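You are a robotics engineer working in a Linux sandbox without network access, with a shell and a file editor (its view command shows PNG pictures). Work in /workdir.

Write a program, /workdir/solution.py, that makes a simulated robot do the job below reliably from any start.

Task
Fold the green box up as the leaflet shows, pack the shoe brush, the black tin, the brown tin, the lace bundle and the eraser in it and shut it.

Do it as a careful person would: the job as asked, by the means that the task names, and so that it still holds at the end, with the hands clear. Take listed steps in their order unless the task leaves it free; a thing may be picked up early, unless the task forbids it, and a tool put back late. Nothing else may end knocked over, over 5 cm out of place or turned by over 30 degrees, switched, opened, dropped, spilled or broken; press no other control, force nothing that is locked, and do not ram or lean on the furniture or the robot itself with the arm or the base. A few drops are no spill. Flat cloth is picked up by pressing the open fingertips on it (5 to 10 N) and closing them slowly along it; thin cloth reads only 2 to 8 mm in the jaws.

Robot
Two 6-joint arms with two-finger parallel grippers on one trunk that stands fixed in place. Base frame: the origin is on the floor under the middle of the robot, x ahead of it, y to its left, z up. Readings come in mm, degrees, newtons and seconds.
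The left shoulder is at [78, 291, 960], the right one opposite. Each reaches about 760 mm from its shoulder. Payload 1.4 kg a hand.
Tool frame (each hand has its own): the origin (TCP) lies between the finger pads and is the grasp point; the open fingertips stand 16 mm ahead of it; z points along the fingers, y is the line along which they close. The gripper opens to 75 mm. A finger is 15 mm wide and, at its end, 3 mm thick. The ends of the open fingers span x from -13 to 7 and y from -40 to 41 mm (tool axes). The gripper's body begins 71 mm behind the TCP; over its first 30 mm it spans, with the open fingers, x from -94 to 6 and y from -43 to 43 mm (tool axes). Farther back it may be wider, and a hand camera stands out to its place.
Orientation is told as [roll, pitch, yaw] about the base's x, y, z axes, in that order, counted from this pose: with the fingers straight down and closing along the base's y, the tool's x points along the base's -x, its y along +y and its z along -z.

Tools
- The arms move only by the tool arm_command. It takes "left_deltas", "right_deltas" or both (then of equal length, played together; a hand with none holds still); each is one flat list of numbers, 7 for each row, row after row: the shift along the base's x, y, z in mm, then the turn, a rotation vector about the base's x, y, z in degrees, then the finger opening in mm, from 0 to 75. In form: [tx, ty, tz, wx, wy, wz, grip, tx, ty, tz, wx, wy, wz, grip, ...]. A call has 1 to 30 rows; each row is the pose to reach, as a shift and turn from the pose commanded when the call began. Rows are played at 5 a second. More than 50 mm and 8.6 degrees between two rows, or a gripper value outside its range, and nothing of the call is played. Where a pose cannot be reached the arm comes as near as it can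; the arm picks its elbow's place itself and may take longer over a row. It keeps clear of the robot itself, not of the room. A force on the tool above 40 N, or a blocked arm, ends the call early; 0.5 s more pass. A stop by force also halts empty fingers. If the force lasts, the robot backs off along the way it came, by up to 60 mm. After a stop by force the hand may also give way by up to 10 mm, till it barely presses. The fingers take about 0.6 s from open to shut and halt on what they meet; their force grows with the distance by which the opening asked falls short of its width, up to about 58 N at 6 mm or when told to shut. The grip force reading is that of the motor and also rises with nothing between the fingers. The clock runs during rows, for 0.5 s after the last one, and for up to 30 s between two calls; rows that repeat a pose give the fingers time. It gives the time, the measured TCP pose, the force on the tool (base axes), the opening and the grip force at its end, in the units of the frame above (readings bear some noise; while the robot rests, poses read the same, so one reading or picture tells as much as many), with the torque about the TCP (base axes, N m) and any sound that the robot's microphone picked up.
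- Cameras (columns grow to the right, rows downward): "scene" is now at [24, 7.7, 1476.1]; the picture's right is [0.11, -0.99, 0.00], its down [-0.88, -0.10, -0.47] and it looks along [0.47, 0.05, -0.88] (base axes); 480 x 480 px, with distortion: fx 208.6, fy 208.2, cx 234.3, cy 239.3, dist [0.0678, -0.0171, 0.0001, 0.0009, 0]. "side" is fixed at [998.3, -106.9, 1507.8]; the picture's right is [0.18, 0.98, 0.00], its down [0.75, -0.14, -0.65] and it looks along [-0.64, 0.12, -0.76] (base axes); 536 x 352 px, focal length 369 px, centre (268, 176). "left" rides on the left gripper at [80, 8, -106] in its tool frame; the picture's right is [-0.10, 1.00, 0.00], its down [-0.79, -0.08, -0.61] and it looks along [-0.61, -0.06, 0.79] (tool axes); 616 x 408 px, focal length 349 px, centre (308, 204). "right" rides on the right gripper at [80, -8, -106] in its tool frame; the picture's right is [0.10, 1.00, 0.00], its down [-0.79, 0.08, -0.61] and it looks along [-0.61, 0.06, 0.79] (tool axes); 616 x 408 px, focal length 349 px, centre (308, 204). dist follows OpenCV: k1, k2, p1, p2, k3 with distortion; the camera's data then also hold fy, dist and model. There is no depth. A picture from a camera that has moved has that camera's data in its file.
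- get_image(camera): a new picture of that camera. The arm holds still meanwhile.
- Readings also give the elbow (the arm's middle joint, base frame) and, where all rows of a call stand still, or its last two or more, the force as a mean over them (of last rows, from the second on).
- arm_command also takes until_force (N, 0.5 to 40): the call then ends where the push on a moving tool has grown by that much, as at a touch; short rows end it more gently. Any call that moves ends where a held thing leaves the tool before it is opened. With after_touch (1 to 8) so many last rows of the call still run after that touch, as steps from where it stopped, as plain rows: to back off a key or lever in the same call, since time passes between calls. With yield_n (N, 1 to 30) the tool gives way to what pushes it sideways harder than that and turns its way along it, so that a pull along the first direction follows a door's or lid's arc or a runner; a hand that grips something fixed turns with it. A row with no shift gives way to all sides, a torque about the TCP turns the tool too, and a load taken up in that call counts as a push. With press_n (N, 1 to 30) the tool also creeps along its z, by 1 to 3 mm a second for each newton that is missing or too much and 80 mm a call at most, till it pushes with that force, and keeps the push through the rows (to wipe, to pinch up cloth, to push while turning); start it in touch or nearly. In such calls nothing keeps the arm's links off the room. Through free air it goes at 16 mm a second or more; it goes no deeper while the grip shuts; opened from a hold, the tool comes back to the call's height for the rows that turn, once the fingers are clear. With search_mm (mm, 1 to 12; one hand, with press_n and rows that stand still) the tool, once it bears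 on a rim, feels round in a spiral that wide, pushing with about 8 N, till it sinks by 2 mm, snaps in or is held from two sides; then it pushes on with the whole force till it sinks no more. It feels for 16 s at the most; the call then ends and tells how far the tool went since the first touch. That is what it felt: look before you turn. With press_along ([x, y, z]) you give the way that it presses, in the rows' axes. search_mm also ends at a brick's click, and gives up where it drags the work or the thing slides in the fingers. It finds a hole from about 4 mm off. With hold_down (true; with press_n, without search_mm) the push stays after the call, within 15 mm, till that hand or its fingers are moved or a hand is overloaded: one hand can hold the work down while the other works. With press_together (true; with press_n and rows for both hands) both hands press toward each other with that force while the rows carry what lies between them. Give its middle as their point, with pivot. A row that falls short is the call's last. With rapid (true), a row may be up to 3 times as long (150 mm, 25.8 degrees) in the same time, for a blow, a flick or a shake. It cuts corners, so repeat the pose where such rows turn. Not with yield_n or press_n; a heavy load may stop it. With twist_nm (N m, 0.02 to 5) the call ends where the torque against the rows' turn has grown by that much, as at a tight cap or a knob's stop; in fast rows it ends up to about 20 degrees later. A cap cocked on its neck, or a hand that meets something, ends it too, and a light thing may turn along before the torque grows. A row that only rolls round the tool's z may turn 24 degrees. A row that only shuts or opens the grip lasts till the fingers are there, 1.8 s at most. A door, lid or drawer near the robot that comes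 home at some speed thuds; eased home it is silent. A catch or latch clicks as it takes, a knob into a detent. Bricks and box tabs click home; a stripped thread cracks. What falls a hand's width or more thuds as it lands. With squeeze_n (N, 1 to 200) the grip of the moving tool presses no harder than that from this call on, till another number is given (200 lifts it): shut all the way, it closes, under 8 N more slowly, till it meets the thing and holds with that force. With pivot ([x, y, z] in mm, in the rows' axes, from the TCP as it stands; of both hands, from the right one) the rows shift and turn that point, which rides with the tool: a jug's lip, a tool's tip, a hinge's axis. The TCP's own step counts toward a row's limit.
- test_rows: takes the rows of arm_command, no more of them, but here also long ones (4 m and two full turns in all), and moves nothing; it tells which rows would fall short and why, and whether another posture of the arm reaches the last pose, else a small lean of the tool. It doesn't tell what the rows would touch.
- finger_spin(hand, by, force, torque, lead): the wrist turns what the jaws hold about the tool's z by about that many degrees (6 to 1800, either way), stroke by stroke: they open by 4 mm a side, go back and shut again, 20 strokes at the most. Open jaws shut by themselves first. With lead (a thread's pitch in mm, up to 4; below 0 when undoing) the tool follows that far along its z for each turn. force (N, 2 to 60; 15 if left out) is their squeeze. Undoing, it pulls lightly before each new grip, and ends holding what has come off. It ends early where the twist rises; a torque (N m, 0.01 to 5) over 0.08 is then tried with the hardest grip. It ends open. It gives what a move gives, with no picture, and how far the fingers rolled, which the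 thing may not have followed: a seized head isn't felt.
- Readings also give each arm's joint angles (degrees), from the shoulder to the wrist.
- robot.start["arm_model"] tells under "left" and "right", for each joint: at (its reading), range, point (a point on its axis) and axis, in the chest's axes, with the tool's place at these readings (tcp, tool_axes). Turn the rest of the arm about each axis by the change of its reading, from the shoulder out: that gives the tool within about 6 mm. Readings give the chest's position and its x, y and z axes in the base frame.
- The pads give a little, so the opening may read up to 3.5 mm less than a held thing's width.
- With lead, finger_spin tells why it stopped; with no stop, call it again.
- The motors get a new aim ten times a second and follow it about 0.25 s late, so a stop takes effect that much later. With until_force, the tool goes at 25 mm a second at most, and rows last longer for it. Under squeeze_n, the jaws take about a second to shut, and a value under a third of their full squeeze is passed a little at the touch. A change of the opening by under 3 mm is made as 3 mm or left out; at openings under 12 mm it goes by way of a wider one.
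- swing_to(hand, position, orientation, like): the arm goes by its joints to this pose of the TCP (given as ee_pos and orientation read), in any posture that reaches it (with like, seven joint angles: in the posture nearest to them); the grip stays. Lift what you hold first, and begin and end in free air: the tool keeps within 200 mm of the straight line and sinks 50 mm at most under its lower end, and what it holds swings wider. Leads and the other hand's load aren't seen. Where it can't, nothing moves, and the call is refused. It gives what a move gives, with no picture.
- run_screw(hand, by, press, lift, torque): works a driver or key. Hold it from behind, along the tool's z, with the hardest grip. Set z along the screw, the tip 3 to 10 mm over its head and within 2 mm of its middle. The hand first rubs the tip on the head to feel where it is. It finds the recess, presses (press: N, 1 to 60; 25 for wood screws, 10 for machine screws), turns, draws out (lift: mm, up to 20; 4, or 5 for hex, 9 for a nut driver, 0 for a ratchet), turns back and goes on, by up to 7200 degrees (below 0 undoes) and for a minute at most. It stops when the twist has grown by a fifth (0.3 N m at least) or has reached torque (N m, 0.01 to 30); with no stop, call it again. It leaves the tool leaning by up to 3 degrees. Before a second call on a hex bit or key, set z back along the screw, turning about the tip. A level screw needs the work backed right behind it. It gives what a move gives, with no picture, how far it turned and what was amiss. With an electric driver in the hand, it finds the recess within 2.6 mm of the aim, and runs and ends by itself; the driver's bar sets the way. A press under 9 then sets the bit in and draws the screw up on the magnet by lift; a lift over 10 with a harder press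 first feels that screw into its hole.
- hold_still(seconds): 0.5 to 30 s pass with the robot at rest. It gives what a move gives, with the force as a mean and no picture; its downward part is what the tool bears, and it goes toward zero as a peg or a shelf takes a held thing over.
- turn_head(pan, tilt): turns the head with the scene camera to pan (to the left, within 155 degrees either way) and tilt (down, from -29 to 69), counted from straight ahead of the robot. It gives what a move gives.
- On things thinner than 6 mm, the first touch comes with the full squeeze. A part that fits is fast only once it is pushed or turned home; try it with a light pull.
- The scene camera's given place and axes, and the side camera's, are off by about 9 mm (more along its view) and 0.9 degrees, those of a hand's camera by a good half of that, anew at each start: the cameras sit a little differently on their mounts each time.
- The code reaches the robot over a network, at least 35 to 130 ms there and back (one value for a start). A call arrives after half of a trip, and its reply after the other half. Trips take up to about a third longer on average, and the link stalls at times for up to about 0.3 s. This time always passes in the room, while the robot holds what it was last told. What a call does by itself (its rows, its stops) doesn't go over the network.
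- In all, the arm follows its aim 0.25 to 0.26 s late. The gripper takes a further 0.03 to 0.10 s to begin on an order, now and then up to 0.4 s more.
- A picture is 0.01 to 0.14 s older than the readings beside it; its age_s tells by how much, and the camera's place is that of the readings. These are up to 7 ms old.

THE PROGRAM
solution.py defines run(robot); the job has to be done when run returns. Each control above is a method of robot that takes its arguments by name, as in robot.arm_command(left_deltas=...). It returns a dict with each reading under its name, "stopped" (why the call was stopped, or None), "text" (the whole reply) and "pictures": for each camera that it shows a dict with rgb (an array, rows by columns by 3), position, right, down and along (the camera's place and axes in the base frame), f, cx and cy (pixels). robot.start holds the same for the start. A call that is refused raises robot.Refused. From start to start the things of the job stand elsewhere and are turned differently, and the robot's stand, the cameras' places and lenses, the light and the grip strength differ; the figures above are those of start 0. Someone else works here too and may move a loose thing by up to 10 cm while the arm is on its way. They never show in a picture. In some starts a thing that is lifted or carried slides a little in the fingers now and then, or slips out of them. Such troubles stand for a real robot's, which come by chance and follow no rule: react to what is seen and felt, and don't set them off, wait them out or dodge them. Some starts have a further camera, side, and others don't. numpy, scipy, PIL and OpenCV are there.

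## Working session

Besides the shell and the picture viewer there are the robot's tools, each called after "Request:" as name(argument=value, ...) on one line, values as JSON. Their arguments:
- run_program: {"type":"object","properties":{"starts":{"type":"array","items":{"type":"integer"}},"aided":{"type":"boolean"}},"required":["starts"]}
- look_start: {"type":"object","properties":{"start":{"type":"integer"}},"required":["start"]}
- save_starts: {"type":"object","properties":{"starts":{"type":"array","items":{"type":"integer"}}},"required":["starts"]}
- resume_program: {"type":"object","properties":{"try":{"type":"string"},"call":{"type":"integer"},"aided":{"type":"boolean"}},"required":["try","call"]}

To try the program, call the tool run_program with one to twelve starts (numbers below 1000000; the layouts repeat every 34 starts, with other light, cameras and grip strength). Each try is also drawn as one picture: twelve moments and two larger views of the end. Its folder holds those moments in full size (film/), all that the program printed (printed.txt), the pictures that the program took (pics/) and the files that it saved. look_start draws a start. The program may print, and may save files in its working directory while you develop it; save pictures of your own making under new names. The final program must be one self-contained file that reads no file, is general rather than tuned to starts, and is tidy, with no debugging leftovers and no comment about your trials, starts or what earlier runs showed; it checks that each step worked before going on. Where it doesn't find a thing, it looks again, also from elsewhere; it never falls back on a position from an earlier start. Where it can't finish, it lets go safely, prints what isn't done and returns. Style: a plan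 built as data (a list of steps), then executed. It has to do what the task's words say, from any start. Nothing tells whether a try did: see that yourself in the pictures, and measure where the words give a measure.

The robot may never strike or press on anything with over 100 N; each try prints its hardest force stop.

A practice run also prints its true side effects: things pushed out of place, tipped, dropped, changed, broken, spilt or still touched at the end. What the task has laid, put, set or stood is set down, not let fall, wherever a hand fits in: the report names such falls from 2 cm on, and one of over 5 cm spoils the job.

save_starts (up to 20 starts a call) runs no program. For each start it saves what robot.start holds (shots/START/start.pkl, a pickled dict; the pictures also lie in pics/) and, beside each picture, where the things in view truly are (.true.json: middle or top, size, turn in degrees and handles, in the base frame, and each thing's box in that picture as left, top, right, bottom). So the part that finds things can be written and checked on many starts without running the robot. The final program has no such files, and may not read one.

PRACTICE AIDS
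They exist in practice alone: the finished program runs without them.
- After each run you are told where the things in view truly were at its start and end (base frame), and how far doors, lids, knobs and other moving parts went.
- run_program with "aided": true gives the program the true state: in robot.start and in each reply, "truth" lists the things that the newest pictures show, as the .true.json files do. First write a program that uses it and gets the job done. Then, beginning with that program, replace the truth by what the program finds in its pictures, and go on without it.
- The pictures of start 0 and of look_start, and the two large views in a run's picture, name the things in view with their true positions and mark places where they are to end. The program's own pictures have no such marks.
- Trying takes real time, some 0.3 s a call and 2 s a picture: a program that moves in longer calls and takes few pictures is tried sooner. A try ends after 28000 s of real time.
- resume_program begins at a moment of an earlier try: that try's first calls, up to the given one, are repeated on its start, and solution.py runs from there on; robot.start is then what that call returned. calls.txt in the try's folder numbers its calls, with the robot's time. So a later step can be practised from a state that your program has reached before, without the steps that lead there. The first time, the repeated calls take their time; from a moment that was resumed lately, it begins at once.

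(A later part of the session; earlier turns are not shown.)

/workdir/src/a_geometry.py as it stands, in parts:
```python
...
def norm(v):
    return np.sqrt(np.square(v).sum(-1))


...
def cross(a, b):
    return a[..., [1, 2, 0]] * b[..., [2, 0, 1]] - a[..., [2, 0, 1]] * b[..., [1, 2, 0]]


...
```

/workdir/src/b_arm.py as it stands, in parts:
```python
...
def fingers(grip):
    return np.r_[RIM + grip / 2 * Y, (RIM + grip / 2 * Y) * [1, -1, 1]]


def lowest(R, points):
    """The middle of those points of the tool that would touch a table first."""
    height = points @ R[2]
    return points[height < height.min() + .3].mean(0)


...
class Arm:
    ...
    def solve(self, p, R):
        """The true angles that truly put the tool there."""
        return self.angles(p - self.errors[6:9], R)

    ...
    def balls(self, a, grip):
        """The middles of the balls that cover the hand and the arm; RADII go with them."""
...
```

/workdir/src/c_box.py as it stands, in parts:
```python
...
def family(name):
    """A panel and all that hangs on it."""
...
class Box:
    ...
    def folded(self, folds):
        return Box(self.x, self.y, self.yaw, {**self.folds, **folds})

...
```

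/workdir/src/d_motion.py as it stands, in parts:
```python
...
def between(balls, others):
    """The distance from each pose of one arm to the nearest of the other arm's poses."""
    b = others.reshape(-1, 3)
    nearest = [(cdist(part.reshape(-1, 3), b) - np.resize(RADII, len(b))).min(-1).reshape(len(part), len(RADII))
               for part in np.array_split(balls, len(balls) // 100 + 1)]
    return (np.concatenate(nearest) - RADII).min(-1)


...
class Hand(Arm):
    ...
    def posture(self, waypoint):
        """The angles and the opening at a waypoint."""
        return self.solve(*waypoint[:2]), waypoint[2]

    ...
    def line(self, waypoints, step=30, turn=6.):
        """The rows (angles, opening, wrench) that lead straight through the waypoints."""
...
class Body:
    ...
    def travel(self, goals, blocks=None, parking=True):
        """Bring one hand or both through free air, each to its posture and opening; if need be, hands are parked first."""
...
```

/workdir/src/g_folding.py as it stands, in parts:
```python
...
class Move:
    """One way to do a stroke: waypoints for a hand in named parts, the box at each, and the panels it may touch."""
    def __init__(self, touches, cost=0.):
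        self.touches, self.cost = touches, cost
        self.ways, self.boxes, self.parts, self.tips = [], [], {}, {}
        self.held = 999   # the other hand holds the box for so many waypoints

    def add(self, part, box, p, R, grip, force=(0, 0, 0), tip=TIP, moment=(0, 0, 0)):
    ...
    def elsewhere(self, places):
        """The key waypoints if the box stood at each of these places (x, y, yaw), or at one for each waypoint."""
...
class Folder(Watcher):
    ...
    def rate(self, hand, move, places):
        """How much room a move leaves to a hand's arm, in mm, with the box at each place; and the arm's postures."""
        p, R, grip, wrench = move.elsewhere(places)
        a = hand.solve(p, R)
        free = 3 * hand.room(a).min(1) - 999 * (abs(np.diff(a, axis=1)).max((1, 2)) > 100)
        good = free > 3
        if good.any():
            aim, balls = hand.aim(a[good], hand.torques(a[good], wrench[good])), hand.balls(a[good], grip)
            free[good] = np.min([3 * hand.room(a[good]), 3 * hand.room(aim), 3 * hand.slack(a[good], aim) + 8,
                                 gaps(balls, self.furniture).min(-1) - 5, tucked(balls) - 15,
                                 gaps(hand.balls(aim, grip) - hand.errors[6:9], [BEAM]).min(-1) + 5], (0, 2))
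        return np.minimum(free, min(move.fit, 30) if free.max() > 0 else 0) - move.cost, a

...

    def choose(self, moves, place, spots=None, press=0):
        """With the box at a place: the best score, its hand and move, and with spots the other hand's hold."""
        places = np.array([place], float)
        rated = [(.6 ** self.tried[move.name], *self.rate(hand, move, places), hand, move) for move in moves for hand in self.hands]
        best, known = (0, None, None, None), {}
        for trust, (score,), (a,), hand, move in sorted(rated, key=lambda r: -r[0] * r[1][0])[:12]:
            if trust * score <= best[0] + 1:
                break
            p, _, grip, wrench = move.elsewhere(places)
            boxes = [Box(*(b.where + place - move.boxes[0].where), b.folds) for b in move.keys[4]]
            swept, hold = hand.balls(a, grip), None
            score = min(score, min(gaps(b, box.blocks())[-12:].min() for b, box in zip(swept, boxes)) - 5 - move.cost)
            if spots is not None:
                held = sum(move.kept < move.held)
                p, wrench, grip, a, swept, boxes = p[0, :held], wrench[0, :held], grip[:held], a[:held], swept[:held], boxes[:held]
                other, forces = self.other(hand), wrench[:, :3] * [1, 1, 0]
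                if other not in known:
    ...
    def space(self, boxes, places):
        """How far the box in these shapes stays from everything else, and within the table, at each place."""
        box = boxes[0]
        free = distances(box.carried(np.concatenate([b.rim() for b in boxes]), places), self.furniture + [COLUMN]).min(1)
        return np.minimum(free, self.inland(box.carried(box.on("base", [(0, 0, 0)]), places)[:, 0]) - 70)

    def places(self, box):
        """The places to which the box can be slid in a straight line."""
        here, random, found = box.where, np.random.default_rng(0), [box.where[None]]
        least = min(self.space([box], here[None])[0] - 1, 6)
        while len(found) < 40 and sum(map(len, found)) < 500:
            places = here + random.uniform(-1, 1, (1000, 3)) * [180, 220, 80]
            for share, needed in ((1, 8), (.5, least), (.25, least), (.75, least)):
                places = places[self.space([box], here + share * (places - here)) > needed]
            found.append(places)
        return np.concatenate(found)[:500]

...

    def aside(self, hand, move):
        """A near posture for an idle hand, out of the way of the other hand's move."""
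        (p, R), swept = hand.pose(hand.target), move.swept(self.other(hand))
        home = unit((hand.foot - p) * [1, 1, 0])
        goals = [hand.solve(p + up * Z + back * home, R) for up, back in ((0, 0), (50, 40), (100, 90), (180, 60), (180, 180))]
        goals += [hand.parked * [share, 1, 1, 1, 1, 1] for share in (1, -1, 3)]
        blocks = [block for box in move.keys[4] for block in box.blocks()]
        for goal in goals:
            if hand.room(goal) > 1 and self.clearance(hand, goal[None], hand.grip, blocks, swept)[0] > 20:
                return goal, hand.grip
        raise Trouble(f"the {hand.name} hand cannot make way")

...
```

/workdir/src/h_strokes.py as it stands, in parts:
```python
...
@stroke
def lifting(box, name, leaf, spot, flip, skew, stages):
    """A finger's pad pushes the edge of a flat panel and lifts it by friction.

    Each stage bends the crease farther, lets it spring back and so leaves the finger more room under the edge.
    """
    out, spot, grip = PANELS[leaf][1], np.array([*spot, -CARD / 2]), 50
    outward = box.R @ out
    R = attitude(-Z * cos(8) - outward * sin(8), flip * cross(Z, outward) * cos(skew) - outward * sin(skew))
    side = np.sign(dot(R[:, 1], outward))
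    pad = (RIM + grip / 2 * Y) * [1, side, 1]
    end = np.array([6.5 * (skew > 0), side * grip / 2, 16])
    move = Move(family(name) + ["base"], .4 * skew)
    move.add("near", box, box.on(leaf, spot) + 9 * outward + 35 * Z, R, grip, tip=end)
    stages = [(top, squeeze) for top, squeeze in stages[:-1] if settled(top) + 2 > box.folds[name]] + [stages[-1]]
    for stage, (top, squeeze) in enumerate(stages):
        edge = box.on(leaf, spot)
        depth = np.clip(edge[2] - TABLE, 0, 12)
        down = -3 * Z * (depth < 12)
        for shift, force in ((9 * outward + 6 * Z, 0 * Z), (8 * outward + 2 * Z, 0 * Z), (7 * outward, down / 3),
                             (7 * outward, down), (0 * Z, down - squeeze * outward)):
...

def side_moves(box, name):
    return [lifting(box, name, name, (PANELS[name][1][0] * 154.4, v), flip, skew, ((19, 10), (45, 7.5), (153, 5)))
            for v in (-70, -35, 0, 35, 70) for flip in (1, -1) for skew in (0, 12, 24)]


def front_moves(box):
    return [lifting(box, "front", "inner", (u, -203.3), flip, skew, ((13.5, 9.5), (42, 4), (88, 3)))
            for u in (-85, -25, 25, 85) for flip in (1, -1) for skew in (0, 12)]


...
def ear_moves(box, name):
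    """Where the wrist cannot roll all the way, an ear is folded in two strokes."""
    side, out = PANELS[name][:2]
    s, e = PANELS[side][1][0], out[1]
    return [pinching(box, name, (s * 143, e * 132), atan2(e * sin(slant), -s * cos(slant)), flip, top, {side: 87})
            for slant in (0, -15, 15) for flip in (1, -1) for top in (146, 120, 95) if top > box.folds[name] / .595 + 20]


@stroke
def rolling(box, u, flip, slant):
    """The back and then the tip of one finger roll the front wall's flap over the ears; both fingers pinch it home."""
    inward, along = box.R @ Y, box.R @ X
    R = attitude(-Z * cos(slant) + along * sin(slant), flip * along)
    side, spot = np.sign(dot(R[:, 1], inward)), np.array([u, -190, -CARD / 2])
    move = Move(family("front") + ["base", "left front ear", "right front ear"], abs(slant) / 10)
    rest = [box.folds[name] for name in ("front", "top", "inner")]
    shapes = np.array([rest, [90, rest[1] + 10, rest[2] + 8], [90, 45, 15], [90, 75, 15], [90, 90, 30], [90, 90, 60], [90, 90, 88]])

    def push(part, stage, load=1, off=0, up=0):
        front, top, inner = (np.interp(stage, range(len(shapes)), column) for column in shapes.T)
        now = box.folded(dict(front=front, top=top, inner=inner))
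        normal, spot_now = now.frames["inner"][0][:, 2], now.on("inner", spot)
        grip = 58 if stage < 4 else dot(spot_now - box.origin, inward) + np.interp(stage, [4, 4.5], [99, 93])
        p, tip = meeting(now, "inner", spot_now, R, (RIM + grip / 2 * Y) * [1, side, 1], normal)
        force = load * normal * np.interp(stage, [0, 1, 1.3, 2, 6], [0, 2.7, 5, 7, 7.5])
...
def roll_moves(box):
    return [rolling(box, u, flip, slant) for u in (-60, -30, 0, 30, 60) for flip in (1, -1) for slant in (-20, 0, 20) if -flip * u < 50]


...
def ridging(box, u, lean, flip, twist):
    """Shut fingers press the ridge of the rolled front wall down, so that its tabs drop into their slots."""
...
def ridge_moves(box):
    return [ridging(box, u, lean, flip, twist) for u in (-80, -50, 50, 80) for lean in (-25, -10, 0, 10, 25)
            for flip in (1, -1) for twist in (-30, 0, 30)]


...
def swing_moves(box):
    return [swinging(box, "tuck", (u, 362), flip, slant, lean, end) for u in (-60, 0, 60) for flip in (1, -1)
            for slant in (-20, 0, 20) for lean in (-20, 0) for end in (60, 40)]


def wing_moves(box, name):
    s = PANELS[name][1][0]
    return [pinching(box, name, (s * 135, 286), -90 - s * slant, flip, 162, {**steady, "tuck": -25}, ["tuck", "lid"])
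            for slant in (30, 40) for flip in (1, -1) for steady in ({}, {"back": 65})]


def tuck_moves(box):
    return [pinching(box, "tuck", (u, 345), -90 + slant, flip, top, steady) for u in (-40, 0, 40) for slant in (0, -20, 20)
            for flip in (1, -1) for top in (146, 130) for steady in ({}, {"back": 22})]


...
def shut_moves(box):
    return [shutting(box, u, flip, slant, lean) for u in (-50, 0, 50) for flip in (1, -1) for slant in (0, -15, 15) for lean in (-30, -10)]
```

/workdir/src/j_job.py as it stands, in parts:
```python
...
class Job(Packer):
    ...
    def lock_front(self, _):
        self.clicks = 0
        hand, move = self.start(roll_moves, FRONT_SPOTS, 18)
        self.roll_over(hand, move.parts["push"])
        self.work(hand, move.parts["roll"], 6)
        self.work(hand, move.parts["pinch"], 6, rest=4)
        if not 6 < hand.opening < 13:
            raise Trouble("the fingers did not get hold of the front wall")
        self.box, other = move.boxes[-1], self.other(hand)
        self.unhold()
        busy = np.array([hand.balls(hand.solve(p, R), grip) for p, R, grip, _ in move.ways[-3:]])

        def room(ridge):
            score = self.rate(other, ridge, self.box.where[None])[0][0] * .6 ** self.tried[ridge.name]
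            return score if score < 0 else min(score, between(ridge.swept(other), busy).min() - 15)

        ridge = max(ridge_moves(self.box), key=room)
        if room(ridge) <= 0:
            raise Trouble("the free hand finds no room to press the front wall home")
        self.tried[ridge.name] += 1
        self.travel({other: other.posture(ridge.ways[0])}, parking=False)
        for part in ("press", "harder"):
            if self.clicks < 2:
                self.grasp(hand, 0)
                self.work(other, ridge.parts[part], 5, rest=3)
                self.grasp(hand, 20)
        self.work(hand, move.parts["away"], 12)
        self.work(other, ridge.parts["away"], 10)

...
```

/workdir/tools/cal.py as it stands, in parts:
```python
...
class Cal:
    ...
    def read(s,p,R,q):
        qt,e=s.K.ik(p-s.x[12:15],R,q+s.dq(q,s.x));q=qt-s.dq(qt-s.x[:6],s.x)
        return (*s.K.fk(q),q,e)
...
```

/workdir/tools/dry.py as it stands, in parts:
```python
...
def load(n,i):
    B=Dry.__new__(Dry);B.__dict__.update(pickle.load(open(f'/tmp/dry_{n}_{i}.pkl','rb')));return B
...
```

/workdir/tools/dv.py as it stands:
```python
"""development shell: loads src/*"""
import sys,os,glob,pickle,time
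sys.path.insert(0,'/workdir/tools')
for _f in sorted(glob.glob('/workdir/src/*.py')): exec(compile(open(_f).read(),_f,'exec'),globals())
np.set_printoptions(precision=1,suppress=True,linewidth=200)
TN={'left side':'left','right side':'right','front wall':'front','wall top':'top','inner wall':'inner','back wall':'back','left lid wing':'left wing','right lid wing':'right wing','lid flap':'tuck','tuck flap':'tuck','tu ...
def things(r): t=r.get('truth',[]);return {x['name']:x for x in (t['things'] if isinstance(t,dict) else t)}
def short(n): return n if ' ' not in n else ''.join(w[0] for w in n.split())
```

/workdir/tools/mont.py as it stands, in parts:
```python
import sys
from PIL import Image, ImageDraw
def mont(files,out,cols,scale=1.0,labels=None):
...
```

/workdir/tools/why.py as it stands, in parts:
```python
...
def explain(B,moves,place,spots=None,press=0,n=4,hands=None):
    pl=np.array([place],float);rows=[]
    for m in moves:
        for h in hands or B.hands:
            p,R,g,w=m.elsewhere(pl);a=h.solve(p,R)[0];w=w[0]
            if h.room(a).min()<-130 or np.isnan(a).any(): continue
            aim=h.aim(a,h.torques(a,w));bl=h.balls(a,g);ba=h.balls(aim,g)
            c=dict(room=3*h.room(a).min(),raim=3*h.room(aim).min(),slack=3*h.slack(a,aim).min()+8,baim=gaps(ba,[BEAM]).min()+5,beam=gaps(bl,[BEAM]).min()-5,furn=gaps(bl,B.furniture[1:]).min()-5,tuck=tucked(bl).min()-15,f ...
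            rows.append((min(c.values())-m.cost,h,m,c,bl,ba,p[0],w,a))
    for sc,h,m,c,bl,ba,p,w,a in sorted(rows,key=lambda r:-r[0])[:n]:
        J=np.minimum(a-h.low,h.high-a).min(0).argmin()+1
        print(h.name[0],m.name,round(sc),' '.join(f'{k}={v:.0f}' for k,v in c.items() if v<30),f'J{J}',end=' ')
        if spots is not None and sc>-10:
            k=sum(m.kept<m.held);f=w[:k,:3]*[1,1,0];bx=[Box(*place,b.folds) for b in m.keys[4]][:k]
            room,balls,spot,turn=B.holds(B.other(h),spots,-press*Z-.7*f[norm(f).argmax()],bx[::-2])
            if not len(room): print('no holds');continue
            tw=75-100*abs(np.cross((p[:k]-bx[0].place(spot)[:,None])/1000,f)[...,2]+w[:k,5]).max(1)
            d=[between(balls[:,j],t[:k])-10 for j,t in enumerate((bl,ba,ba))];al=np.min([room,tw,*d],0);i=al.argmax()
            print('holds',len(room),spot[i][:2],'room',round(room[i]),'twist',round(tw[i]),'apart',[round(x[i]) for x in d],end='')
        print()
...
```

View /workdir/v/a.png

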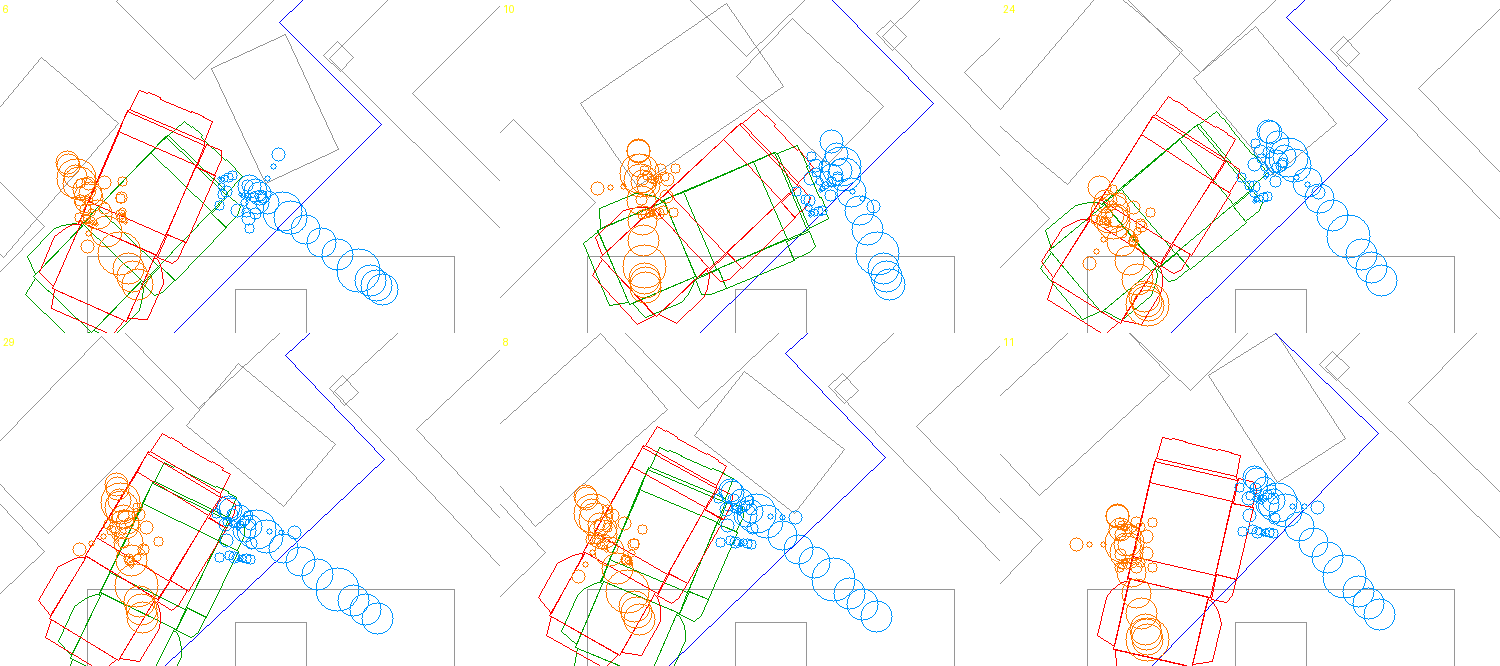

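```bash
cd /workdir; sed -i "s/print(h.name\[0\],m.name,/print(h.name[0],[x if not isinstance(x,tuple) else [float(y) for y in x] for x in m.arguments if np.ndim(x)<2],/" tools/why.py; cat > /tmp/t.py <<'E'
from why import *
ims=[]
for n in (6,10,24,29,8,11):
    B=load(n,1);name='left';inward=1;sp=[(inward * u, v, CARD) for u in (0, 40) for v in (-60, -20, 20, 60)]
    M=side_moves(B.box,name);P=B.places(B.box);print(n,B.box.where.round())
    explain(B,M,B.box.where,sp,18,2,[B.right])
    r=np.max([B.rate(h,m,P)[0] for m in M for h in [B.right]],0);i=r.argmax();print('  best',P[i].round(),r[i].round(),B.space(M[0].boxes[::6],P[i:i+1]).round(),np.sort(r)[-20].round());explain(B,M,P[i],sp,18,3,[B.right])
E
./py /tmp/t.py
```

```text
6 [277. 279.  46.]
r ['left', 'left', [-154.4, -70.0], -1, 12] -16 room=-3 raim=-11 slack=-11 baim=-0 beam=-9 J6 
r ['left', 'left', [-154.4, -70.0], -1, 0] -22 raim=23 slack=-8 baim=-12 beam=-22 J6 
  best [350. 246.  86.] 6.0 [9.] 1.0
r ['left', 'left', [-154.4, 70.0], -1, 24] 6 room=22 raim=22 slack=28 beam=21 furn=15 J4 holds 1370 [ 0. 20.] room 23 twist 19 apart [20, 27, 42]
r ['left', 'left', [-154.4, 35.0], 1, 0] -1 room=15 raim=9 slack=-1 J6 holds 1370 [40. 20.] room 30 twist 58 apart [27, 33, 40]
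r ['left', 'left', [-154.4, 70.0], 1, 0] -7 room=28 raim=21 slack=-7 baim=8 beam=0 J6 holds 1370 [40. 60.] room 30 twist 64 apart [22, 29, 37]
10 [263.  85.  23.]
r ['left', 'left', [-154.4, -70.0], 1, 0] -34 baim=-24 beam=-34 J3 
r ['left', 'left', [-154.4, -35.0], 1, 0] -34 baim=-24 beam=-34 J4 
  best [185. 240.  39.] 3.0 [7.] 2.0
r ['left', 'left', [-154.4, -70.0], 1, 0] -34 baim=-24 beam=-34 J4 
r ['left', 'left', [-154.4, -35.0], 1, 0] -34 baim=-24 beam=-34 J4 
r ['left', 'left', [-154.4, 0.0], 1, 0] -34 room=3 raim=3 baim=-24 beam=-34 J4 
24 [308. 225.  40.]
r ['left', 'left', [-154.4, -70.0], -1, 0] -9 room=26 raim=20 slack=-7 baim=0 beam=-9 J6 holds 1134 [ 40. -20.] room 14 twist 19 apart [23, 21, 25]
r ['left', 'left', [-154.4, -70.0], 1, 0] -18 slack=24 baim=-8 beam=-18 J4 
  best [247. 210.  46.] 3.0 [7.] 1.0
r ['left', 'left', [-154.4, -70.0], -1, 0] -22 raim=27 slack=-10 baim=-12 beam=-22 J6 
r ['left', 'left', [-154.4, -35.0], -1, 0] -22 room=18 raim=12 slack=-2 baim=-12 beam=-22 J6 
r ['left', 'left', [-154.4, 0.0], -1, 0] -26 room=3 raim=-3 slack=7 baim=-16 beam=-26 J6 
29 [243. 256.  64.]
r ['left', 'left', [-154.4, -70.0], -1, 12] -21 slack=-16 baim=2 beam=-7 J6 
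r ['left', 'left', [-154.4, -70.0], -1, 0] -22 slack=-17 baim=-12 beam=-22 J4 
  best [279. 243.  79.] 7.0 [9.] 0.0
r ['left', 'left', [-154.4, -35.0], -1, 24] 7 slack=16 furn=28 J6 holds 938 [ 40. -60.] room 19 twist 47 apart [31, 24, 35]
r ['left', 'left', [-154.4, -35.0], -1, 12] 0 room=5 raim=6 slack=15 beam=28 J4 holds 938 [ 40. -60.] room 19 twist 47 apart [19, 16, 27]
r ['left', 'left', [-154.4, 0.0], -1, 24] -3 slack=7 baim=16 beam=6 J6 holds 938 [ 40. -20.] room 18 twist 53 apart [29, 24, 34]
8 [280. 257.  67.]
r ['left', 'left', [-154.4, -70.0], -1, 12] -12 room=17 raim=17 slack=-8 J4 
r ['left', 'left', [-154.4, -35.0], -1, 0] -15 room=3 raim=4 slack=-14 baim=-5 beam=-15 J4 
  best [271. 238.  77.] 8.0 [7.] 1.0
r ['left', 'left', [-154.4, -70.0], -1, 24] 8 slack=18 furn=18 J6 holds 876 [ 40. -20.] room 15 twist 19 apart [23, 16, 32]
r ['left', 'left', [-154.4, -70.0], -1, 12] 7 room=11 raim=12 slack=16 furn=19 J4 holds 876 [ 40. -20.] room 15 twist 19 apart [22, 23, 31]
r ['left', 'left', [-154.4, -35.0], -1, 12] 2 slack=7 baim=24 beam=14 J4 holds 876 [ 40. -60.] room 19 twist 47 apart [23, 18, 32]
11 [309. 212.  77.]
r ['left', 'left', [-154.4, -35.0], -1, 12] 17 slack=22 J4 holds 1157 [ 40. -20.] room 21 twist 58 apart [14, 14, 23]
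r ['left', 'left', [-154.4, -35.0], -1, 0] 17 room=26 raim=26 slack=17 J4 holds 1157 [40. 20.] room 15 twist 14 apart [14, 27, 23]
  best [313. 203.  82.] 25.0 [9.] 3.0
r ['left', 'left', [-154.4, 0.0], -1, 12] 27  J4 holds 1188 [ 40. -20.] room 14 twist 53 apart [31, 17, 36]
r ['left', 'left', [-154.4, 0.0], -1, 24] 25  J6 holds 1188 [ 40. -20.] room 21 twist 53 apart [26, 14, 24]
r ['left', 'left', [-154.4, 0.0], -1, 0] 19 slack=26 baim=29 beam=19 J4 holds 1188 [ 40. -20.] room 14 twist 53 apart [28, 13, 29]
```

```bash
cd /workdir; python3 - <<'E'
s=open('src/g_folding.py').read()
s=s.replace('''        good = free > 3
        if good.any():
            aim, balls''','''        good, free = free > 3, np.minimum(free, 0)
        if good.any():
            aim, balls''')
i=s.index('    def choose(');j=s.index('            p, _, grip, wrench = move.elsewhere(places)')
s=s[:i]+'''    def helper(self, hand, move, place, known):
        """The best move, with its score, by which the other hand helps while a hand stays at the end of its own move."""
        other, places = self.other(hand), np.array([place], float)
        if (other, "helpers") not in known:
            rated = [(self.rate(other, helper, places), helper) for helper in move.helpers]
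            known[other, "helpers"] = [(score, other.balls(a[[0, -1]], 0.), helper) for ((score,), (a,)), helper in rated if score > 0]
        p, R, grip, _ = move.elsewhere(places)
        busy = hand.balls(hand.solve(p[0, -3:], R[0, -3:]), grip[-3:])
        return max(((min(score, between(balls, busy).min() - 12 - helper.cost), helper) for score, balls, helper in known[other, "helpers"]),
                   key=lambda pair: pair[0], default=(0, None))

    def choose(self, moves, place, spots=None, press=0, hands=None):
        """With the box at a place: the best score, its hand and move, and with spots the other hand's hold."""
        places = np.array([place], float)
        rated = [(.6 ** self.tried[move.name], *self.rate(hand, move, places), hand, move) for move in moves for hand in hands or self.hands]
        best, known, weighed = (0, None, None, None), {}, collections.Counter()
        for trust, (score,), (a,), hand, move in sorted(rated, key=lambda r: -r[0] * r[1][0]):
            if trust * score > best[0] + 1 and move.helpers:
                score = min(score, self.helper(hand, move, place, known)[0])
            if trust * score <= best[0] + 1 or weighed[hand] > 14:
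                continue
            weighed[hand] += 1
'''+s[j:]
s=s.replace('''        self.held = 999   # the other hand holds the box for so many waypoints
''','''        self.held, self.helpers = 999, []   # the other hand holds the box for so many waypoints, and may help after them
''')
i=s.index('    def places(');j=s.index('    def aside(')
s=s[:i]+'''    def places(self, middle, size, count):
        """Places around a middle to which the box can be slid in a straight line."""
        box, here, found = self.box, self.box.where, [middle[None]]
        least = min(self.space([box], here[None])[0] - 1, 6)
        while len(found) < count / 10 and sum(map(len, found)) < count:
            places = middle + self.random.uniform(-size, size, (1000, 3)) * [1, 1.2, .45]
            for share, needed in ((1, 7), (.5, least), (.25, least), (.75, least)):
                places = places[self.space([box], here + share * (places - here)) > needed]
            found.append(places)
        return np.concatenate(found)[:count]

    def survey(self, moves, spots=None, press=0):
        """The best score with its place, among those to which the box can be slid."""
        here, found = self.box.where, []
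        wide = self.places(here, 190, 400)
        for hand in self.hands:
            best = -99, here
            for size, trials in ((None, 14), (40, 8), (15, 5)):
                places = self.places(best[1], size, 100) if size else wide
                effort = norm((places - here) * [1, 1, 3]) / 60
                bounds = np.max([self.rate(hand, move, places)[0] for move in moves], 0)
                bounds = np.minimum(bounds, 3 * self.space(moves[0].boxes[::6], places)) - effort
                for _ in range(trials):
                    i = bounds.argmax()
                    if bounds[i] < best[0] + 2:
                        break
                    score = min(self.choose(moves, places[i], spots, press, [hand])[0] - effort[i], bounds[i])
                    best = max(best, (score, places[i]), key=lambda pair: pair[0])
                    bounds -= np.exp(-(norm((places - places[i]) * [1, 1, 3]) / (size or 70) * 2) ** 2) * (bounds[i] - score + 1)
                if best[0] > 17:
                    break
            found.append(best)
        return max(found, key=lambda pair: pair[0])

'''+s[j:]
open('src/g_folding.py','w').write(s)

s=open('src/h_strokes.py').read()
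s=s.replace("def lifting(box, name, leaf, spot, flip, skew, stages):","def lifting(box, name, leaf, spot, flip, skew, lean, stages):")
s=s.replace('''flip * cross(Z, outward) * cos(skew) - outward * sin(skew))
''','''flip * cross(Z, outward) * cos(skew) - outward * sin(skew))
    R = R @ rot(-lean * Y)
''')
s=s.replace("end = np.array([6.5 * (skew > 0), side * grip / 2, 16])","end = np.array([6.5 * np.sign(lean or skew), side * grip / 2, 16])")
s=s.replace('''Move(family(name) + ["base"], .4 * skew)''','''Move(family(name) + ["base"], .3 * skew + .3 * abs(lean))''')
s=s.replace('''def side_moves(box, name):
    return [lifting(box, name, name, (PANELS[name][1][0] * 154.4, v), flip, skew, ((19, 10), (45, 7.5), (153, 5)))
            for v in (-70, -35, 0, 35, 70) for flip in (1, -1) for skew in (0, 12, 24)]
''','''STANCES = [(0, 0), (12, 0), (24, 0), (0, 20), (15, 20), (0, -18)]   # the skew and the lean of a lifting finger


def side_moves(box, name):
    return [lifting(box, name, name, (PANELS[name][1][0] * 154.4, v), flip, *stance, ((19, 10), (45, 7.5), (153, 5)))
            for v in (-70, -35, 0, 35, 70) for flip in (1, -1) for stance in STANCES]
''')
s=s.replace('''flip, skew, ((13.5, 9.5), (42, 4), (88, 3)))
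            for u in (-85, -25, 25, 85) for flip in (1, -1) for skew in (0, 12)]''','''flip, *stance, ((13.5, 9.5), (42, 4), (88, 3)))
            for u in (-85, -25, 25, 85) for flip in (1, -1) for stance in STANCES if stance[0] < 20]''')
s=s.replace("def rolling(box, u, flip, slant):","def rolling(box, u, flip, slant, helpers):")
s=s.replace('''    rest = [box.folds[name] for name in ("front", "top", "inner")]
''','''    rest, move.helpers = [box.folds[name] for name in ("front", "top", "inner")], helpers
''')
s=s.replace('''    return [rolling(box, u, flip, slant) for u in (-60, -30, 0, 30, 60) for flip in (1, -1) for slant in (-20, 0, 20) if -flip * u < 50]
''','''    helpers = ridge_moves(box.folded(dict(front=90, top=90, inner=88)))
    return [rolling(box, u, flip, slant, helpers) for u in (-65, -35, 35, 65) for flip in (1, -1) for slant in (-20, 0, 20) if -flip * u < 50]
''')
s=s.replace('''    return [ridging(box, u, lean, flip, twist) for u in (-80, -50, 50, 80) for lean in (-25, -10, 0, 10, 25)
            for flip in (1, -1) for twist in (-30, 0, 30)]''','''    return [ridging(box, u, lean, flip, twist) for u in (-80, -50, 50, 80) for lean in (-10, 0, 12, 25) * np.sign([-u])
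            for flip in (1, -1) for twist in (-30, 0, 30)]''')
open('src/h_strokes.py','w').write(s)

s=open('src/j_job.py').read()
i=s.index('        busy = np.array([hand.balls');j=s.index('        self.travel({other: other.posture(ridge')
s=s[:i]+'''        ridge = self.helper(hand, move, self.box.where, {})[1].anew(self.box)
'''+s[j:]
open('src/j_job.py','w').write(s)
E
./py -c "
from dv import *
b=Box(300,100,45);m=lifting(b,'left','left',(-154.4,0),1,0,20,((19,10),(45,7.5),(153,5)));R=m.ways[0][1];print(lowest(R,fingers(50)),R[2])"
(./py tools/dry.py 6 24 8 0 12 5 > /tmp/d0.txt 2>&1 &) ; timeout 550 ./py tools/dry.py 10 29 11 2 3 33 > /tmp/d1.txt 2>&1; sleep 20; cat /tmp/d0.txt /tmp/d1.txt
```

```text
[ 6.5 27.3 16. ] [-0.3 -0.1 -0.9]
6) 0: l20 | 1: >61,-45,43 l30 r12 (13)| 2: l16 >9,20,-14 l30 l22 l21 | 3: l13 >26,6,14 l30 l25 | 4: >-21,14,-34 l30 l18 | 5: >-30,-40,33 l30 l19 (11)| 6: >10,-54,-47 l30 r19 (13)| 7: >75,23,40 l30 r15 | 8: l25 | 9: l19 | 10: -0 FAIL the hands find no room to work [294. 188. -10.] cpu 66 rows 2543
24) 0: l29 | 1: >-57,-9,24 l30 r11 (14)| 2: >56,19,18 l30 l19 >6,17,-3 l30 l18 l14 (10)| 3: l15 l14 >29,29,-15 l30 l10 FAIL the hands find no clear way [342. 282.  65.] cpu 32 rows 1332
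8) 0: >19,-8,23 l29 (10)| 1: r14 (13)| 2: l12 >57,46,-10 l30 l15 | 3: >-2,12,11 l30 l8 >-2,-5,0 l30 l8 FAIL the hands find no clear way [330. 286.  62.] cpu 41 rows 1084
0) 0: l29 | 1: >-49,-22,40 l30 r19 (16)| 2: l16 >32,-123,-62 l30 r30 | 3: r30 | 4: l25 | 5: r26 | 6: >21,27,27 l30 r24 (9)| 7: >88,25,-76 r30 l25 | 8: -0 FAIL the hands find no room to work [427. 136. -35.] cpu 44 rows 1866
12) 0: l29 | 1: >56,28,16 l30 r22 (21)| 2: l18 l25 | 3: r30 | 4: l21 >-41,65,-3 l30 l22 | 5: r23 | 6: r27 | 7: >149,-100,58 l30 r19 r21 | 8: -0 FAIL the hands find no room to work [503.  74. 110.] cpu 45 rows 2024
5) 0: l29 | 1: >-3,39,31 l30 r21 (17)| 2: l18 >40,4,-13 l30 l27 | 3: r29 | 4: >55,54,8 l30 l12 | 5: >-70,-23,14 l30 l24 | 6: >21,-94,-41 l30 r19 (13)| 7: >96,38,29 l30 r19 | 8: -0 FAIL the hands find no room to work [432. 181.  77.] cpu 61 rows 2037
10) 0: >-48,-40,-7 l15 (15)| 1: >29,6,22 l30 r14 (14)| 2: -0 FAIL the hands find no room to work [298.  90.  49.] cpu 34 rows 572
29) 0: l14 | 1: >-19,7,30 l30 r13 (14)| 2: l0 >83,44,-16 l27 l15 (11)| 3: >-2,4,8 l30 l8 >-1,-4,0 l30 l8 FAIL the hands find no clear way [330. 280.  59.] cpu 39 rows 1148
11) 0: l28 | 1: >-11,-26,0 l30 r19 (17)| 2: l19 >83,45,-32 l30 l27 | 3: >-17,-12,0 r30 r30 | 4: l23 l19 | 5: >-52,12,41 l30 l21 (15)| 6: >19,-95,-48 l30 r27 | 7: >-15,-57,-77 l23 l23 | 8: l5 | 9: l15 | 10: -6 FAIL the hands find no room to work [326.  82. -42.] cpu 67 rows 2480
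2) 0: l29 | 1: r15 | 2: l19 l12 | 3: r21 | 4: >57,-34,-28 l30 l24 l19 | 5: >-19,71,16 r30 r22 (13)| 6: r25 | 7: >96,-54,19 l30 r19 | 8: l22 | 9: l20 | 10: -0 FAIL the hands find no room to work [328.  42. -12.] cpu 41 rows 2197
3) 0: l29 | 1: >2,-35,-8 l30 r21 (18)| 2: l19 >-50,-44,-65 l30 r30 | 3: >33,32,23 l30 r30 | 4: l24 l19 | 5: r16 | 6: r15 | 7: >96,-31,45 l30 r22 | 8: l27 | 9: l14 | 10: >18,128,77 l30 l13 | 11: -0 FAIL the hands find no room to work [398. 241.  82.] cpu 52 rows 2443
33) 0: l29 | 1: >37,31,22 l30 r19 (19)| 2: >3,-16,-3 l30 l19 l12 l24 | 3: r28 | 4: >30,25,-13 r30 l24 | 5: >-28,44,2 r30 r22 | 6: >3,-30,0 r30 r23 | 7: >91,-111,10 l30 r20 | 8: -0 FAIL the hands find no room to work [425.  84.  70.] cpu 57 rows 2074
```

```bash
cd /workdir; cat > tools/map.py <<'E'
from why import *
TRAY={n:89 for n in PANELS if n not in('base','back','lid','tuck','left wing','right wing')}
def fmap(B,moves,spots,press,yaws=range(-90,131,20),xs=(440,380,320,260),ys=(260,180,100,20,-60)):
    out=['    '+'|'.join(f'{a:^{3*len(ys)}}' for a in yaws)]
    for x in xs:
        out.append(f'{x} '+'|'.join(''.join((lambda r:f'{r[1].name[0]}{min(r[0],29):<2.0f}' if r[0]>3 else ' . ')(B.choose(moves,np.array([x,y,a],float),spots,press)) for y in ys) for a in yaws))
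    print('\n'.join(out),flush=True)
def free(folds):
    B=load(12,0);B.furniture=[BEAM];B.inland=lambda p:p[...,0]*0+500;B.box=Box(330,100,0,folds);return B
if __name__=='__main__':
  for w in sys.argv[1:]:
    print(w)
    if w=='swing': B=free({**TRAY,'back':36});fmap(B,swing_moves(B.box),TRAY_SPOTS+RIM_SPOTS,14)
    if 'wing' in w and w!='swing': B=free({**TRAY,'back':43,'lid':19});fmap(B,wing_moves(B.box,w),TRAY_SPOTS,14)
    L={**TRAY,'back':43,'lid':19,'left wing':94,'right wing':94}
    if w=='tuck': B=free(L);fmap(B,tuck_moves(B.box),TRAY_SPOTS+RIM_SPOTS,14)
    if w=='shut': B=free({**L,'tuck':80});fmap(B,shut_moves(B.box),SHUT_SPOTS,12)
    if w=='lbe': B=free({**TRAY,'left back ear':0});fmap(B,ear_moves(B.box,'left back ear'),[(u, v, CARD) for u in (-50, 0, 50) for v in (0,-50)],14)
E
(./py tools/map.py swing "right wing" lbe > /tmp/d0.txt 2>&1 &) ; timeout 550 ./py tools/map.py "left wing" tuck shut > /tmp/d1.txt 2>&1; sleep 10; cat /tmp/d0.txt /tmp/d1.txt
```

```text
swing
          -90      |      -70      |      -50      |      -30      |      -10      |      10       |      30       |      50       |      70       |      90       |      110      |      130      
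440  .  .  .  .  . | .  .  .  .  . | .  .  .  .  . | . l22l22l22l17|l9 l16l16l18l17|l12l18l17l13l12|l18l18l20l20 . |l20l20l20l21 . | .  .  .  .  . | .  .  .  .  . | .  .  .  .  . | .  .  .  . r18
380  .  .  .  .  . | .  .  .  .  . | .  . l19l21 . |l22l22l22l22l18|l18l21l19l19l17|l11l11l14l12l12|l15l17l19l18l19|l18 .  .  .  . | .  .  .  .  . | .  .  .  .  . | .  .  .  .  . | .  .  .  .  . 
320  .  .  .  .  . | .  .  .  .  . |l14l22l22l22l21|l20l22l22l19l19|l21l22l19l19l19|l4 l14l9 l14l11|l7 l9 l12 . l23|l12 .  .  .  . | .  .  .  .  . | .  .  .  .  . | .  .  .  .  . | .  .  .  .  . 
260  .  .  .  .  . |l9 l11l17l20l19|l18l19l21l21l20|l17l17l20l17l17|l17l21l19l20l17|l14l12l14l14l12| .  .  .  .  . | .  .  .  .  . | .  .  .  .  . | .  .  .  .  . | .  .  .  .  . | .  .  .  .  . 
left wing
          -90      |      -70      |      -50      |      -30      |      -10      |      10       |      30       |      50       |      70       |      90       |      110      |      130      
440  .  .  .  .  . | .  .  .  .  . | .  .  .  .  . | .  .  .  .  . | .  .  .  .  . | .  .  .  .  . | .  .  .  .  . | .  .  .  .  . | .  .  .  .  . | .  .  . r4 r15| .  .  . r15r15| .  .  . r15r15
380  .  .  .  .  . | .  .  .  .  . | .  .  .  .  . | .  .  .  .  . | .  .  .  .  . | .  .  .  .  . | .  .  .  .  . | .  .  .  .  . | .  .  .  .  . | .  .  .  .  . | .  . r15r15r15| .  . r15r15r15
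320  .  .  .  .  . | .  .  .  .  . | .  .  .  .  . | .  .  .  .  . | .  .  .  .  . | .  .  .  .  . | .  .  .  .  . | .  .  .  .  . | .  .  .  .  . | .  .  .  .  . | .  .  .  .  . | . r5 r15r15r15
260  .  .  .  .  . | .  .  .  .  . | .  .  .  .  . | .  .  .  .  . | .  .  .  .  . | .  .  .  .  . | .  .  .  .  . | .  .  .  .  . | .  .  .  .  . | .  .  .  .  . | .  .  .  .  . | .  .  . r7  . 
tuck
          -90      |      -70      |      -50      |      -30      |      -10      |      10       |      30       |      50       |      70       |      90       |      110      |      130      
440  .  .  .  .  . | .  .  .  .  . | .  .  .  .  . | .  .  .  .  . | .  . l26l14 . |l21l14 .  .  . |l23 .  .  .  . | .  .  .  . r23| .  . r11r10 . | .  .  .  .  . | .  .  .  . l13| . l22l16l7  . 
380  .  .  .  .  . | .  .  .  .  . | .  .  .  .  . | .  .  . l3 l24| .  . l25l20 . |l16l13 .  .  . |l16 .  .  .  . | .  .  .  .  . | .  .  .  .  . | .  .  .  .  . | .  .  .  .  . | .  .  .  .  . 
320  .  .  .  .  . | .  .  .  .  . | .  .  .  .  . | .  .  . l24l18| . l6 l17l20 . |l10l13 .  .  . | .  .  .  .  . | .  .  .  .  . | .  .  .  .  . | .  .  .  .  . | .  .  .  .  . | .  .  .  .  . 
260  .  .  .  .  . | .  .  .  .  . | .  .  .  . l4 | .  . l6 l22l14| . l6 l13l8  . | .  .  .  .  . | .  .  .  .  . | .  .  .  .  . | .  .  .  .  . | .  .  .  .  . | .  .  .  .  . | .  .  .  .  . 
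shut
          -90      |      -70      |      -50      |      -30      |      -10      |      10       |      30       |      50       |      70       |      90       |      110      |      130      
440  .  .  .  .  . | .  .  .  .  . | .  .  .  .  . | .  .  . l9  . |l7 l19l21 .  . |l23l20 .  .  . |l21l3  .  .  . | .  .  .  . r7 | .  .  .  .  . | .  .  .  .  . | .  .  .  .  . | . l5 l5  .  . 
380  .  .  .  .  . | .  .  .  .  . | .  .  .  .  . | .  . l19l18 . |l11l11l16l10 . |l23l23l15 .  . |l22l21 .  .  . |l21l6  .  . r4 |l5  .  .  .  . | .  .  .  .  . |l12l12l10 .  . | . l6 l4 l4  . 
320  .  .  .  .  . | .  .  .  .  . | .  .  .  .  . | .  . l8 l12 . |l9 l8 l7  .  . |l6 l6 l14 .  . |l24l21l4  .  . |l11l8  .  .  . | .  .  .  .  . | .  .  .  .  . | .  .  .  .  . | .  .  .  .  . 
260  .  .  .  .  . | .  .  .  .  . | .  .  .  .  . | . l8 l9  .  . | . l8 l10 .  . | .  . l8  .  . |l8  . l11 .  . | .  .  .  .  . | .  .  .  .  . | .  .  .  .  . | .  .  .  .  . | .  .  .  .  . 
```

```bash
cd /workdir; sleep 45; cat /tmp/d0.txt | tail -12; cut -c1-210 runs/066_start12/printed.txt | grep -v "^ [lr] at" | head -50; grep -n "def wing" -A8 tools/ops.py | cut -c1-250
```

```text
right wing
          -90      |      -70      |      -50      |      -30      |      -10      |      10       |      30       |      50       |      70       |      90       |      110      |      130      
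440  .  .  .  .  . | .  .  .  .  . | .  .  .  .  . | .  .  .  .  . | .  .  .  .  . | .  .  .  .  . | .  .  .  .  . | .  .  . l15l10| . l15l15l15l15|l12l15l15l15 . | .  .  .  .  . | .  .  .  .  . 
380  .  .  .  .  . | .  .  .  .  . | .  .  .  .  . | .  .  .  .  . | .  .  .  .  . | .  .  .  .  . | .  .  .  .  . | .  . l11l15l15| . l15l15l15l15| .  .  .  .  . | .  .  .  .  . | .  .  .  .  . 
320  .  .  .  .  . | .  .  .  .  . | .  .  .  .  . | .  .  .  .  . | .  .  .  .  . | .  .  .  .  . | .  .  .  . l15| .  . l14l15l15| .  .  .  .  . | .  .  .  .  . | .  .  .  .  . | .  .  .  .  . 
260  .  .  .  .  . | .  .  .  .  . | .  .  .  .  . | .  .  .  .  . | .  .  .  .  . | .  .  .  .  . | .  .  . l11l15| .  .  .  . l5 | .  .  .  .  . | .  .  .  .  . | .  .  .  .  . | .  .  .  .  . 
lbe
          -90      |      -70      |      -50      |      -30      |      -10      |      10       |      30       |      50       |      70       |      90       |      110      |      130      
440 l4 l19l19l18 . |l4 l19l22l27l27|l4 l23l24l24l25|l3 l23l24l24l24| . l17l21l24l15|l6 l19l19 .  . | .  .  . l14l9 | . l5 r9 r10r10| . r15r21r16r5 | .  .  .  .  . | .  . r3 r19r19| . r15r19r20r20
380 l17l19l19l19l20|l19l22l22l27l27|l15l23l24l25l25|l14l24l24l24l24|l8 l21l27l16l12|l17l11l12 .  . | .  .  .  .  . | .  .  .  .  . | .  .  .  .  . | .  .  .  .  . | .  .  . r9 r9 | . r19r19r20r20
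320 l19l19l19l19l20|l19l19l22l22l22|l20l23l24l24l24|l22l19l17l14l18|l11l10l8 l7 l3 | .  .  .  .  . | .  .  .  .  . | .  .  .  .  . | .  .  .  .  . | .  .  .  .  . | .  .  .  .  . | .  .  . r4 r4 
260 l5 l14l12l12l12|l14l14l15l15l12|l15l10l9 l9 l9 |l5 l6 l4  .  . | .  .  .  .  . | .  .  .  .  . | .  .  .  .  . | .  .  .  .  . | .  .  .  .  . | .  .  .  .  . | .  .  .  .  . | .  .  .  .  . 
resumed 1.0
  survey 0 -> 14 [446.2  29.6  52.3]
   plan 30.0 right ('left', -40, -15, 1) None
shut r at [-102.6   35.5   34.8] err [-1.6 -0.3 -3.1] rot [ 0.1 -0.2  0.1] push [-0.4 -0.3  1.1] g 2.0 #1 shut 486.0 40.0 41.0 (0, 742.0) 
#3 end 445.0 28.0 52.0 (0, 741.0) 
   plan 14.9 left (array([135., 286.]), array([-0.5, -0.9]), -1, 162, {'back': 42.0, 'tuck': -25}) (array([ 0., 10.,  3.]), np.int64(17))
shut l at [133.7 199.  160.2] err [-1.3  0.1 -0.8] rot [0.2 0.8 0.2] push [0.7 0.5 0.5] g 2.0 #4 shut 445.0 28.0 52.0 (0, 741.0) rw=-0.6
half l at [119.4 172.9 175.6] err [ 0.1  0.8 -0.2] rot [ 0.3  0.3 -0.3] push [ 0.8 -0.  -0.3] g 2.0 #5 half 445.0 28.0 52.0 (0, 741.0) rw=53.4
top l at [ 64.4 189.5 166.5] err [ 3.6  0.7 -0.1] rot [-0.9  0.3  2.2] push [-1.6  0.5  1.6] g 2.0 #6 top 445.0 28.0 52.0 (0, 741.0) lid=17.3 rw=159.4
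#7 end 445.0 28.0 52.0 (0, 741.0) rw=94.9
  survey 0 -> 13 [512.9  53.1  23. ]
   plan 30.0 right ('left', -40, -15, 1) None
shut r at [-103.7   36.4   34.3] err [-2.7  0.6 -3.7] rot [ 0.1  0.3 -0. ] push [-0.1 -0.4  1.5] g 2.0 #8 shut 443.0 25.0 52.0 (0, 742.0) 
#10 end 510.0 55.0 24.0 (0, 741.0) 
   plan 9.7 left (array([-135.,  286.]), array([ 0.5, -0.9]), 1, 162, {'back': 41.3, 'tuck': -25}) (array([-45.,  10.,   3.]), np.int64(17))
shut l at [-135.7  205.   154.5] err [-0.7 -0.5 -2.4] rot [ 0.3  0.4 -0.3] push [-3.1  2.4  3.2] g 2.0 #11 shut 510.0 55.0 24.0 (0, 741.0) lw=0.0
half l at [-118.7  176.5  172.6] err [ 0.6 -2.9 -0.5] rot [-0.4  0.3  0.2] push [-0.7  0.6  0.4] g 2.0 #12 half 510.0 55.0 24.0 (0, 741.0) lw=53.4 lid=17.3
top l at [-54.9 196.  159.3] err [ 6.   0.3 -3.7] rot [-1.  -2.3 -2.4] push [-1.5 -0.8  0.8] g 2.0 #13 top 510.0 55.0 24.0 (0, 741.0) lw=157.5 lid=18.2
#14 end 510.0 56.0 24.0 (0, 741.0) lw=93.8
  survey 0 -> 23 [432.7  65.2  -0.5]
   plan 30.0 right ('left', -40, -30, -1) None
shut r at [-102.3   31.7   33. ] err [-1.  -0.3 -3.3] rot [-0.3  0.2 -0.1] push [-0.2 -0.2  1.1] g 2.0 #15 shut 509.0 55.0 24.0 (0, 742.0) 
#17 end 433.0 64.0 -1.0 (0, 741.0) 
   plan 25.7 left (array([-40, 345]), array([ 0.3, -0.9]), -1, 130, {'back': 22}) (array([101.5, -40. ,  54.5]), np.int64(188))
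shut l at [-41.6 241.8 201.1] err [-1.6  0.4 -2.2] rot [-0.5  0.5 -0. ] push [0.1 0.3 0.6] g 2.0 #18 shut 433.0 64.0 -1.0 (0, 742.0) lid=17.9 tuck=-7.0
half l at [-42.2 240.2 192.7] err [-2.2 -1.1  0.7] rot [-0.4  0.4  0.4] push [ 0.6  1.9 -0.9] g 2.0 #19 half 433.0 64.0 -1.0 (0, 741.0) lid=21.1 tuck=44.0
top l at [-39.9 245.7 139.4] err [ 0.1 -0.   1.7] rot [0.2 0.1 0.2] push [ 0.8  0.6 -0.1] g 2.0 #20 top 433.0 64.0 -1.0 (0, 741.0) lid=18.3 tuck=129.4
#21 end 433.0 65.0 -1.0 (0, 741.0) lid=18.6 tuck=75.9
#22 before 433.0 65.0 -1.0 (0, 741.0) back=36.7 lw=93.7 lid=18.6 rw=94.8 tuck=75.9
  survey 8 -> 20 [361.8 200.2  22.4]
   plan 30.0 left ('left', -40, -15, 1) None
shut l at [-102.4   38.3   37.1] err [-1.1  2.4 -0.8] rot [ 0.5  0.1 -0. ] push [-0.1 -0.6  0.6] g 2.0 #23 shut 430.0 65.0 -1.0 (0, 741.0) 
#25 end 361.0 196.0 22.0 (0, 741.0) 
   plan 22.8 left (0, -1, 0, -10) (array([-90., -89.,  56.]), np.int64(341))
over l at [  1.9 -30.9 162.7] err [ 1.9 -5.3 -3.6] rot [-1.1 -0.2  0.3] push [ 0.1 -1.1  0.3] g 74.5 #26 over 361.0 196.0 22.0 (0, 742.0) back=90.2 lw=93.7 lid=39.0 rw=94.8 tuck=75.9
over l at [  2. -62. 123.] err [ 2.  -2.5 -2.1] rot [-0.7 -0.2  0.6] push [-0.1 -1.  -1.2] g 74.5 #27 over 361.0 196.0 22.0 (0, 742.0) back=90.1 lw=93.7 lid=59.0 rw=94.8 tuck=75.9
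hook l at [ -2.  -60.3 107.5] err [-2.   7.   1.9] rot [ 2.2  0.2 -0.6] push [-0.1 -2.5 -2.1] g 69.6 #28 hook 357.0 194.0 20.0 (0, 741.0) back=87.3 lw=93.7 lid=67.6 rw=94.8 tuck=80.6
hook l at [  7.1 -62.9  91.2] err [ 0.4 -0.8 -5.5] rot [-0.3 -0.  -0.3] push [ 0.1 -1.   0.3] g 47.0 #29 hook 358.0 194.0 20.0 (0, 741.0) back=90.4 lw=93.7 lid=76.2 rw=94.8 tuck=104.7
enter l at [  7.1 -65.4  77.2] err [ 1.4 -2.1 -9.1] rot [-0.7 -0.3  0.2] push [ 0.1 -0.9 -3.4] g 45.2 #30 enter 358.0 194.0 20.0 (0, 741.0) back=89.8 lw=93.7 lid=83.0 rw=94.8 tuck=101.1
down l at [  5.6 -73.9  78.9] err [-0.6  2.  -8. ] rot [ 0.8  0.4 -0.2] push [ 0.1 -0.8 -1.3] g 74.8 #31 down 364.0 167.0 22.0 (0, 741.0) back=87.2 lw=93.6 lid=86.8 rw=94.6 tuck=91.1
down l at [  7.1 -42.1  75.4] err [-0.9  2.7 -4.1] rot [ 0.7 -0.  -0.1] push [-0.2 -0.5 -3.1] g 74.8 #32 down 364.0 167.0 22.0 (0, 741.0) back=88.3 lw=93.6 lid=93.9 rw=94.6 tuck=86.0
press l at [  7.6 -41.4  74.8] err [-0.5  3.5 -4.6] rot [ 0.6 -0.1 -0.1] push [ -0.4  -1.7 -11.7] g 74.8 #33 press 364.0 167.0 22.0 (0, 741.0) back=88.0 lw=93.6 lid=94.2 rw=94.6 tuck=85.6
away l at [  9.5 -44.9 129.9] err [ 1.4 -0.1  0.5] rot [ 0.  -0.  -0.2] push [-0.1 -0.2 -0.5] g 74.8 #34 away 364.0 167.0 22.0 (0, 741.0) back=88.1 lw=93.6 lid=94.4 rw=94.6 tuck=85.4
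#35 end 364.0 167.0 22.0 (0, 741.0) back=87.8 lw=93.6 lid=94.4 rw=94.6 tuck=85.4
98:def wing(B,name):
99-    goto(B,lambda b:wing_moves(b,name),TRAYSPOTS[:6],14,7);pinch(B,name,wing_moves(B.box,name),TRAYSPOTS[:6],14)
100-def shut_moves(b): return [shutting(b,u,f,sl,ln) for u in(-50,0,50) for f in(1,-1) for sl in(0,-15,15) for ln in(-30,-10)]
101-def tuck(B):
102-    goto(B,tuck_moves,TRAYSPOTS,14,12);pinch(B,'tuck',tuck_moves(B.box),TRAYSPOTS,14)
103-SHUTSPOTS=[(u,v,54.5) for u in(-102.5,102.5) for v in(-60,-30)]+[(u,-89,56) for u in(-90,-60,60,90)]
104-def shut(B):
105-    goto(B,shut_moves,SHUTSPOTS,12,12);h,m=B.begin(shut_moves(B.box),SHUTSPOTS,12);W=m.parts['over'];sh=['back','lid','tuck','left wing','right wing']
106-    def go(w,tag,step=8): B.work(h,w,step,rest=2);B.say(h,tag,0*Z);B.see(tag,show=sh,full=(h.name,))
```

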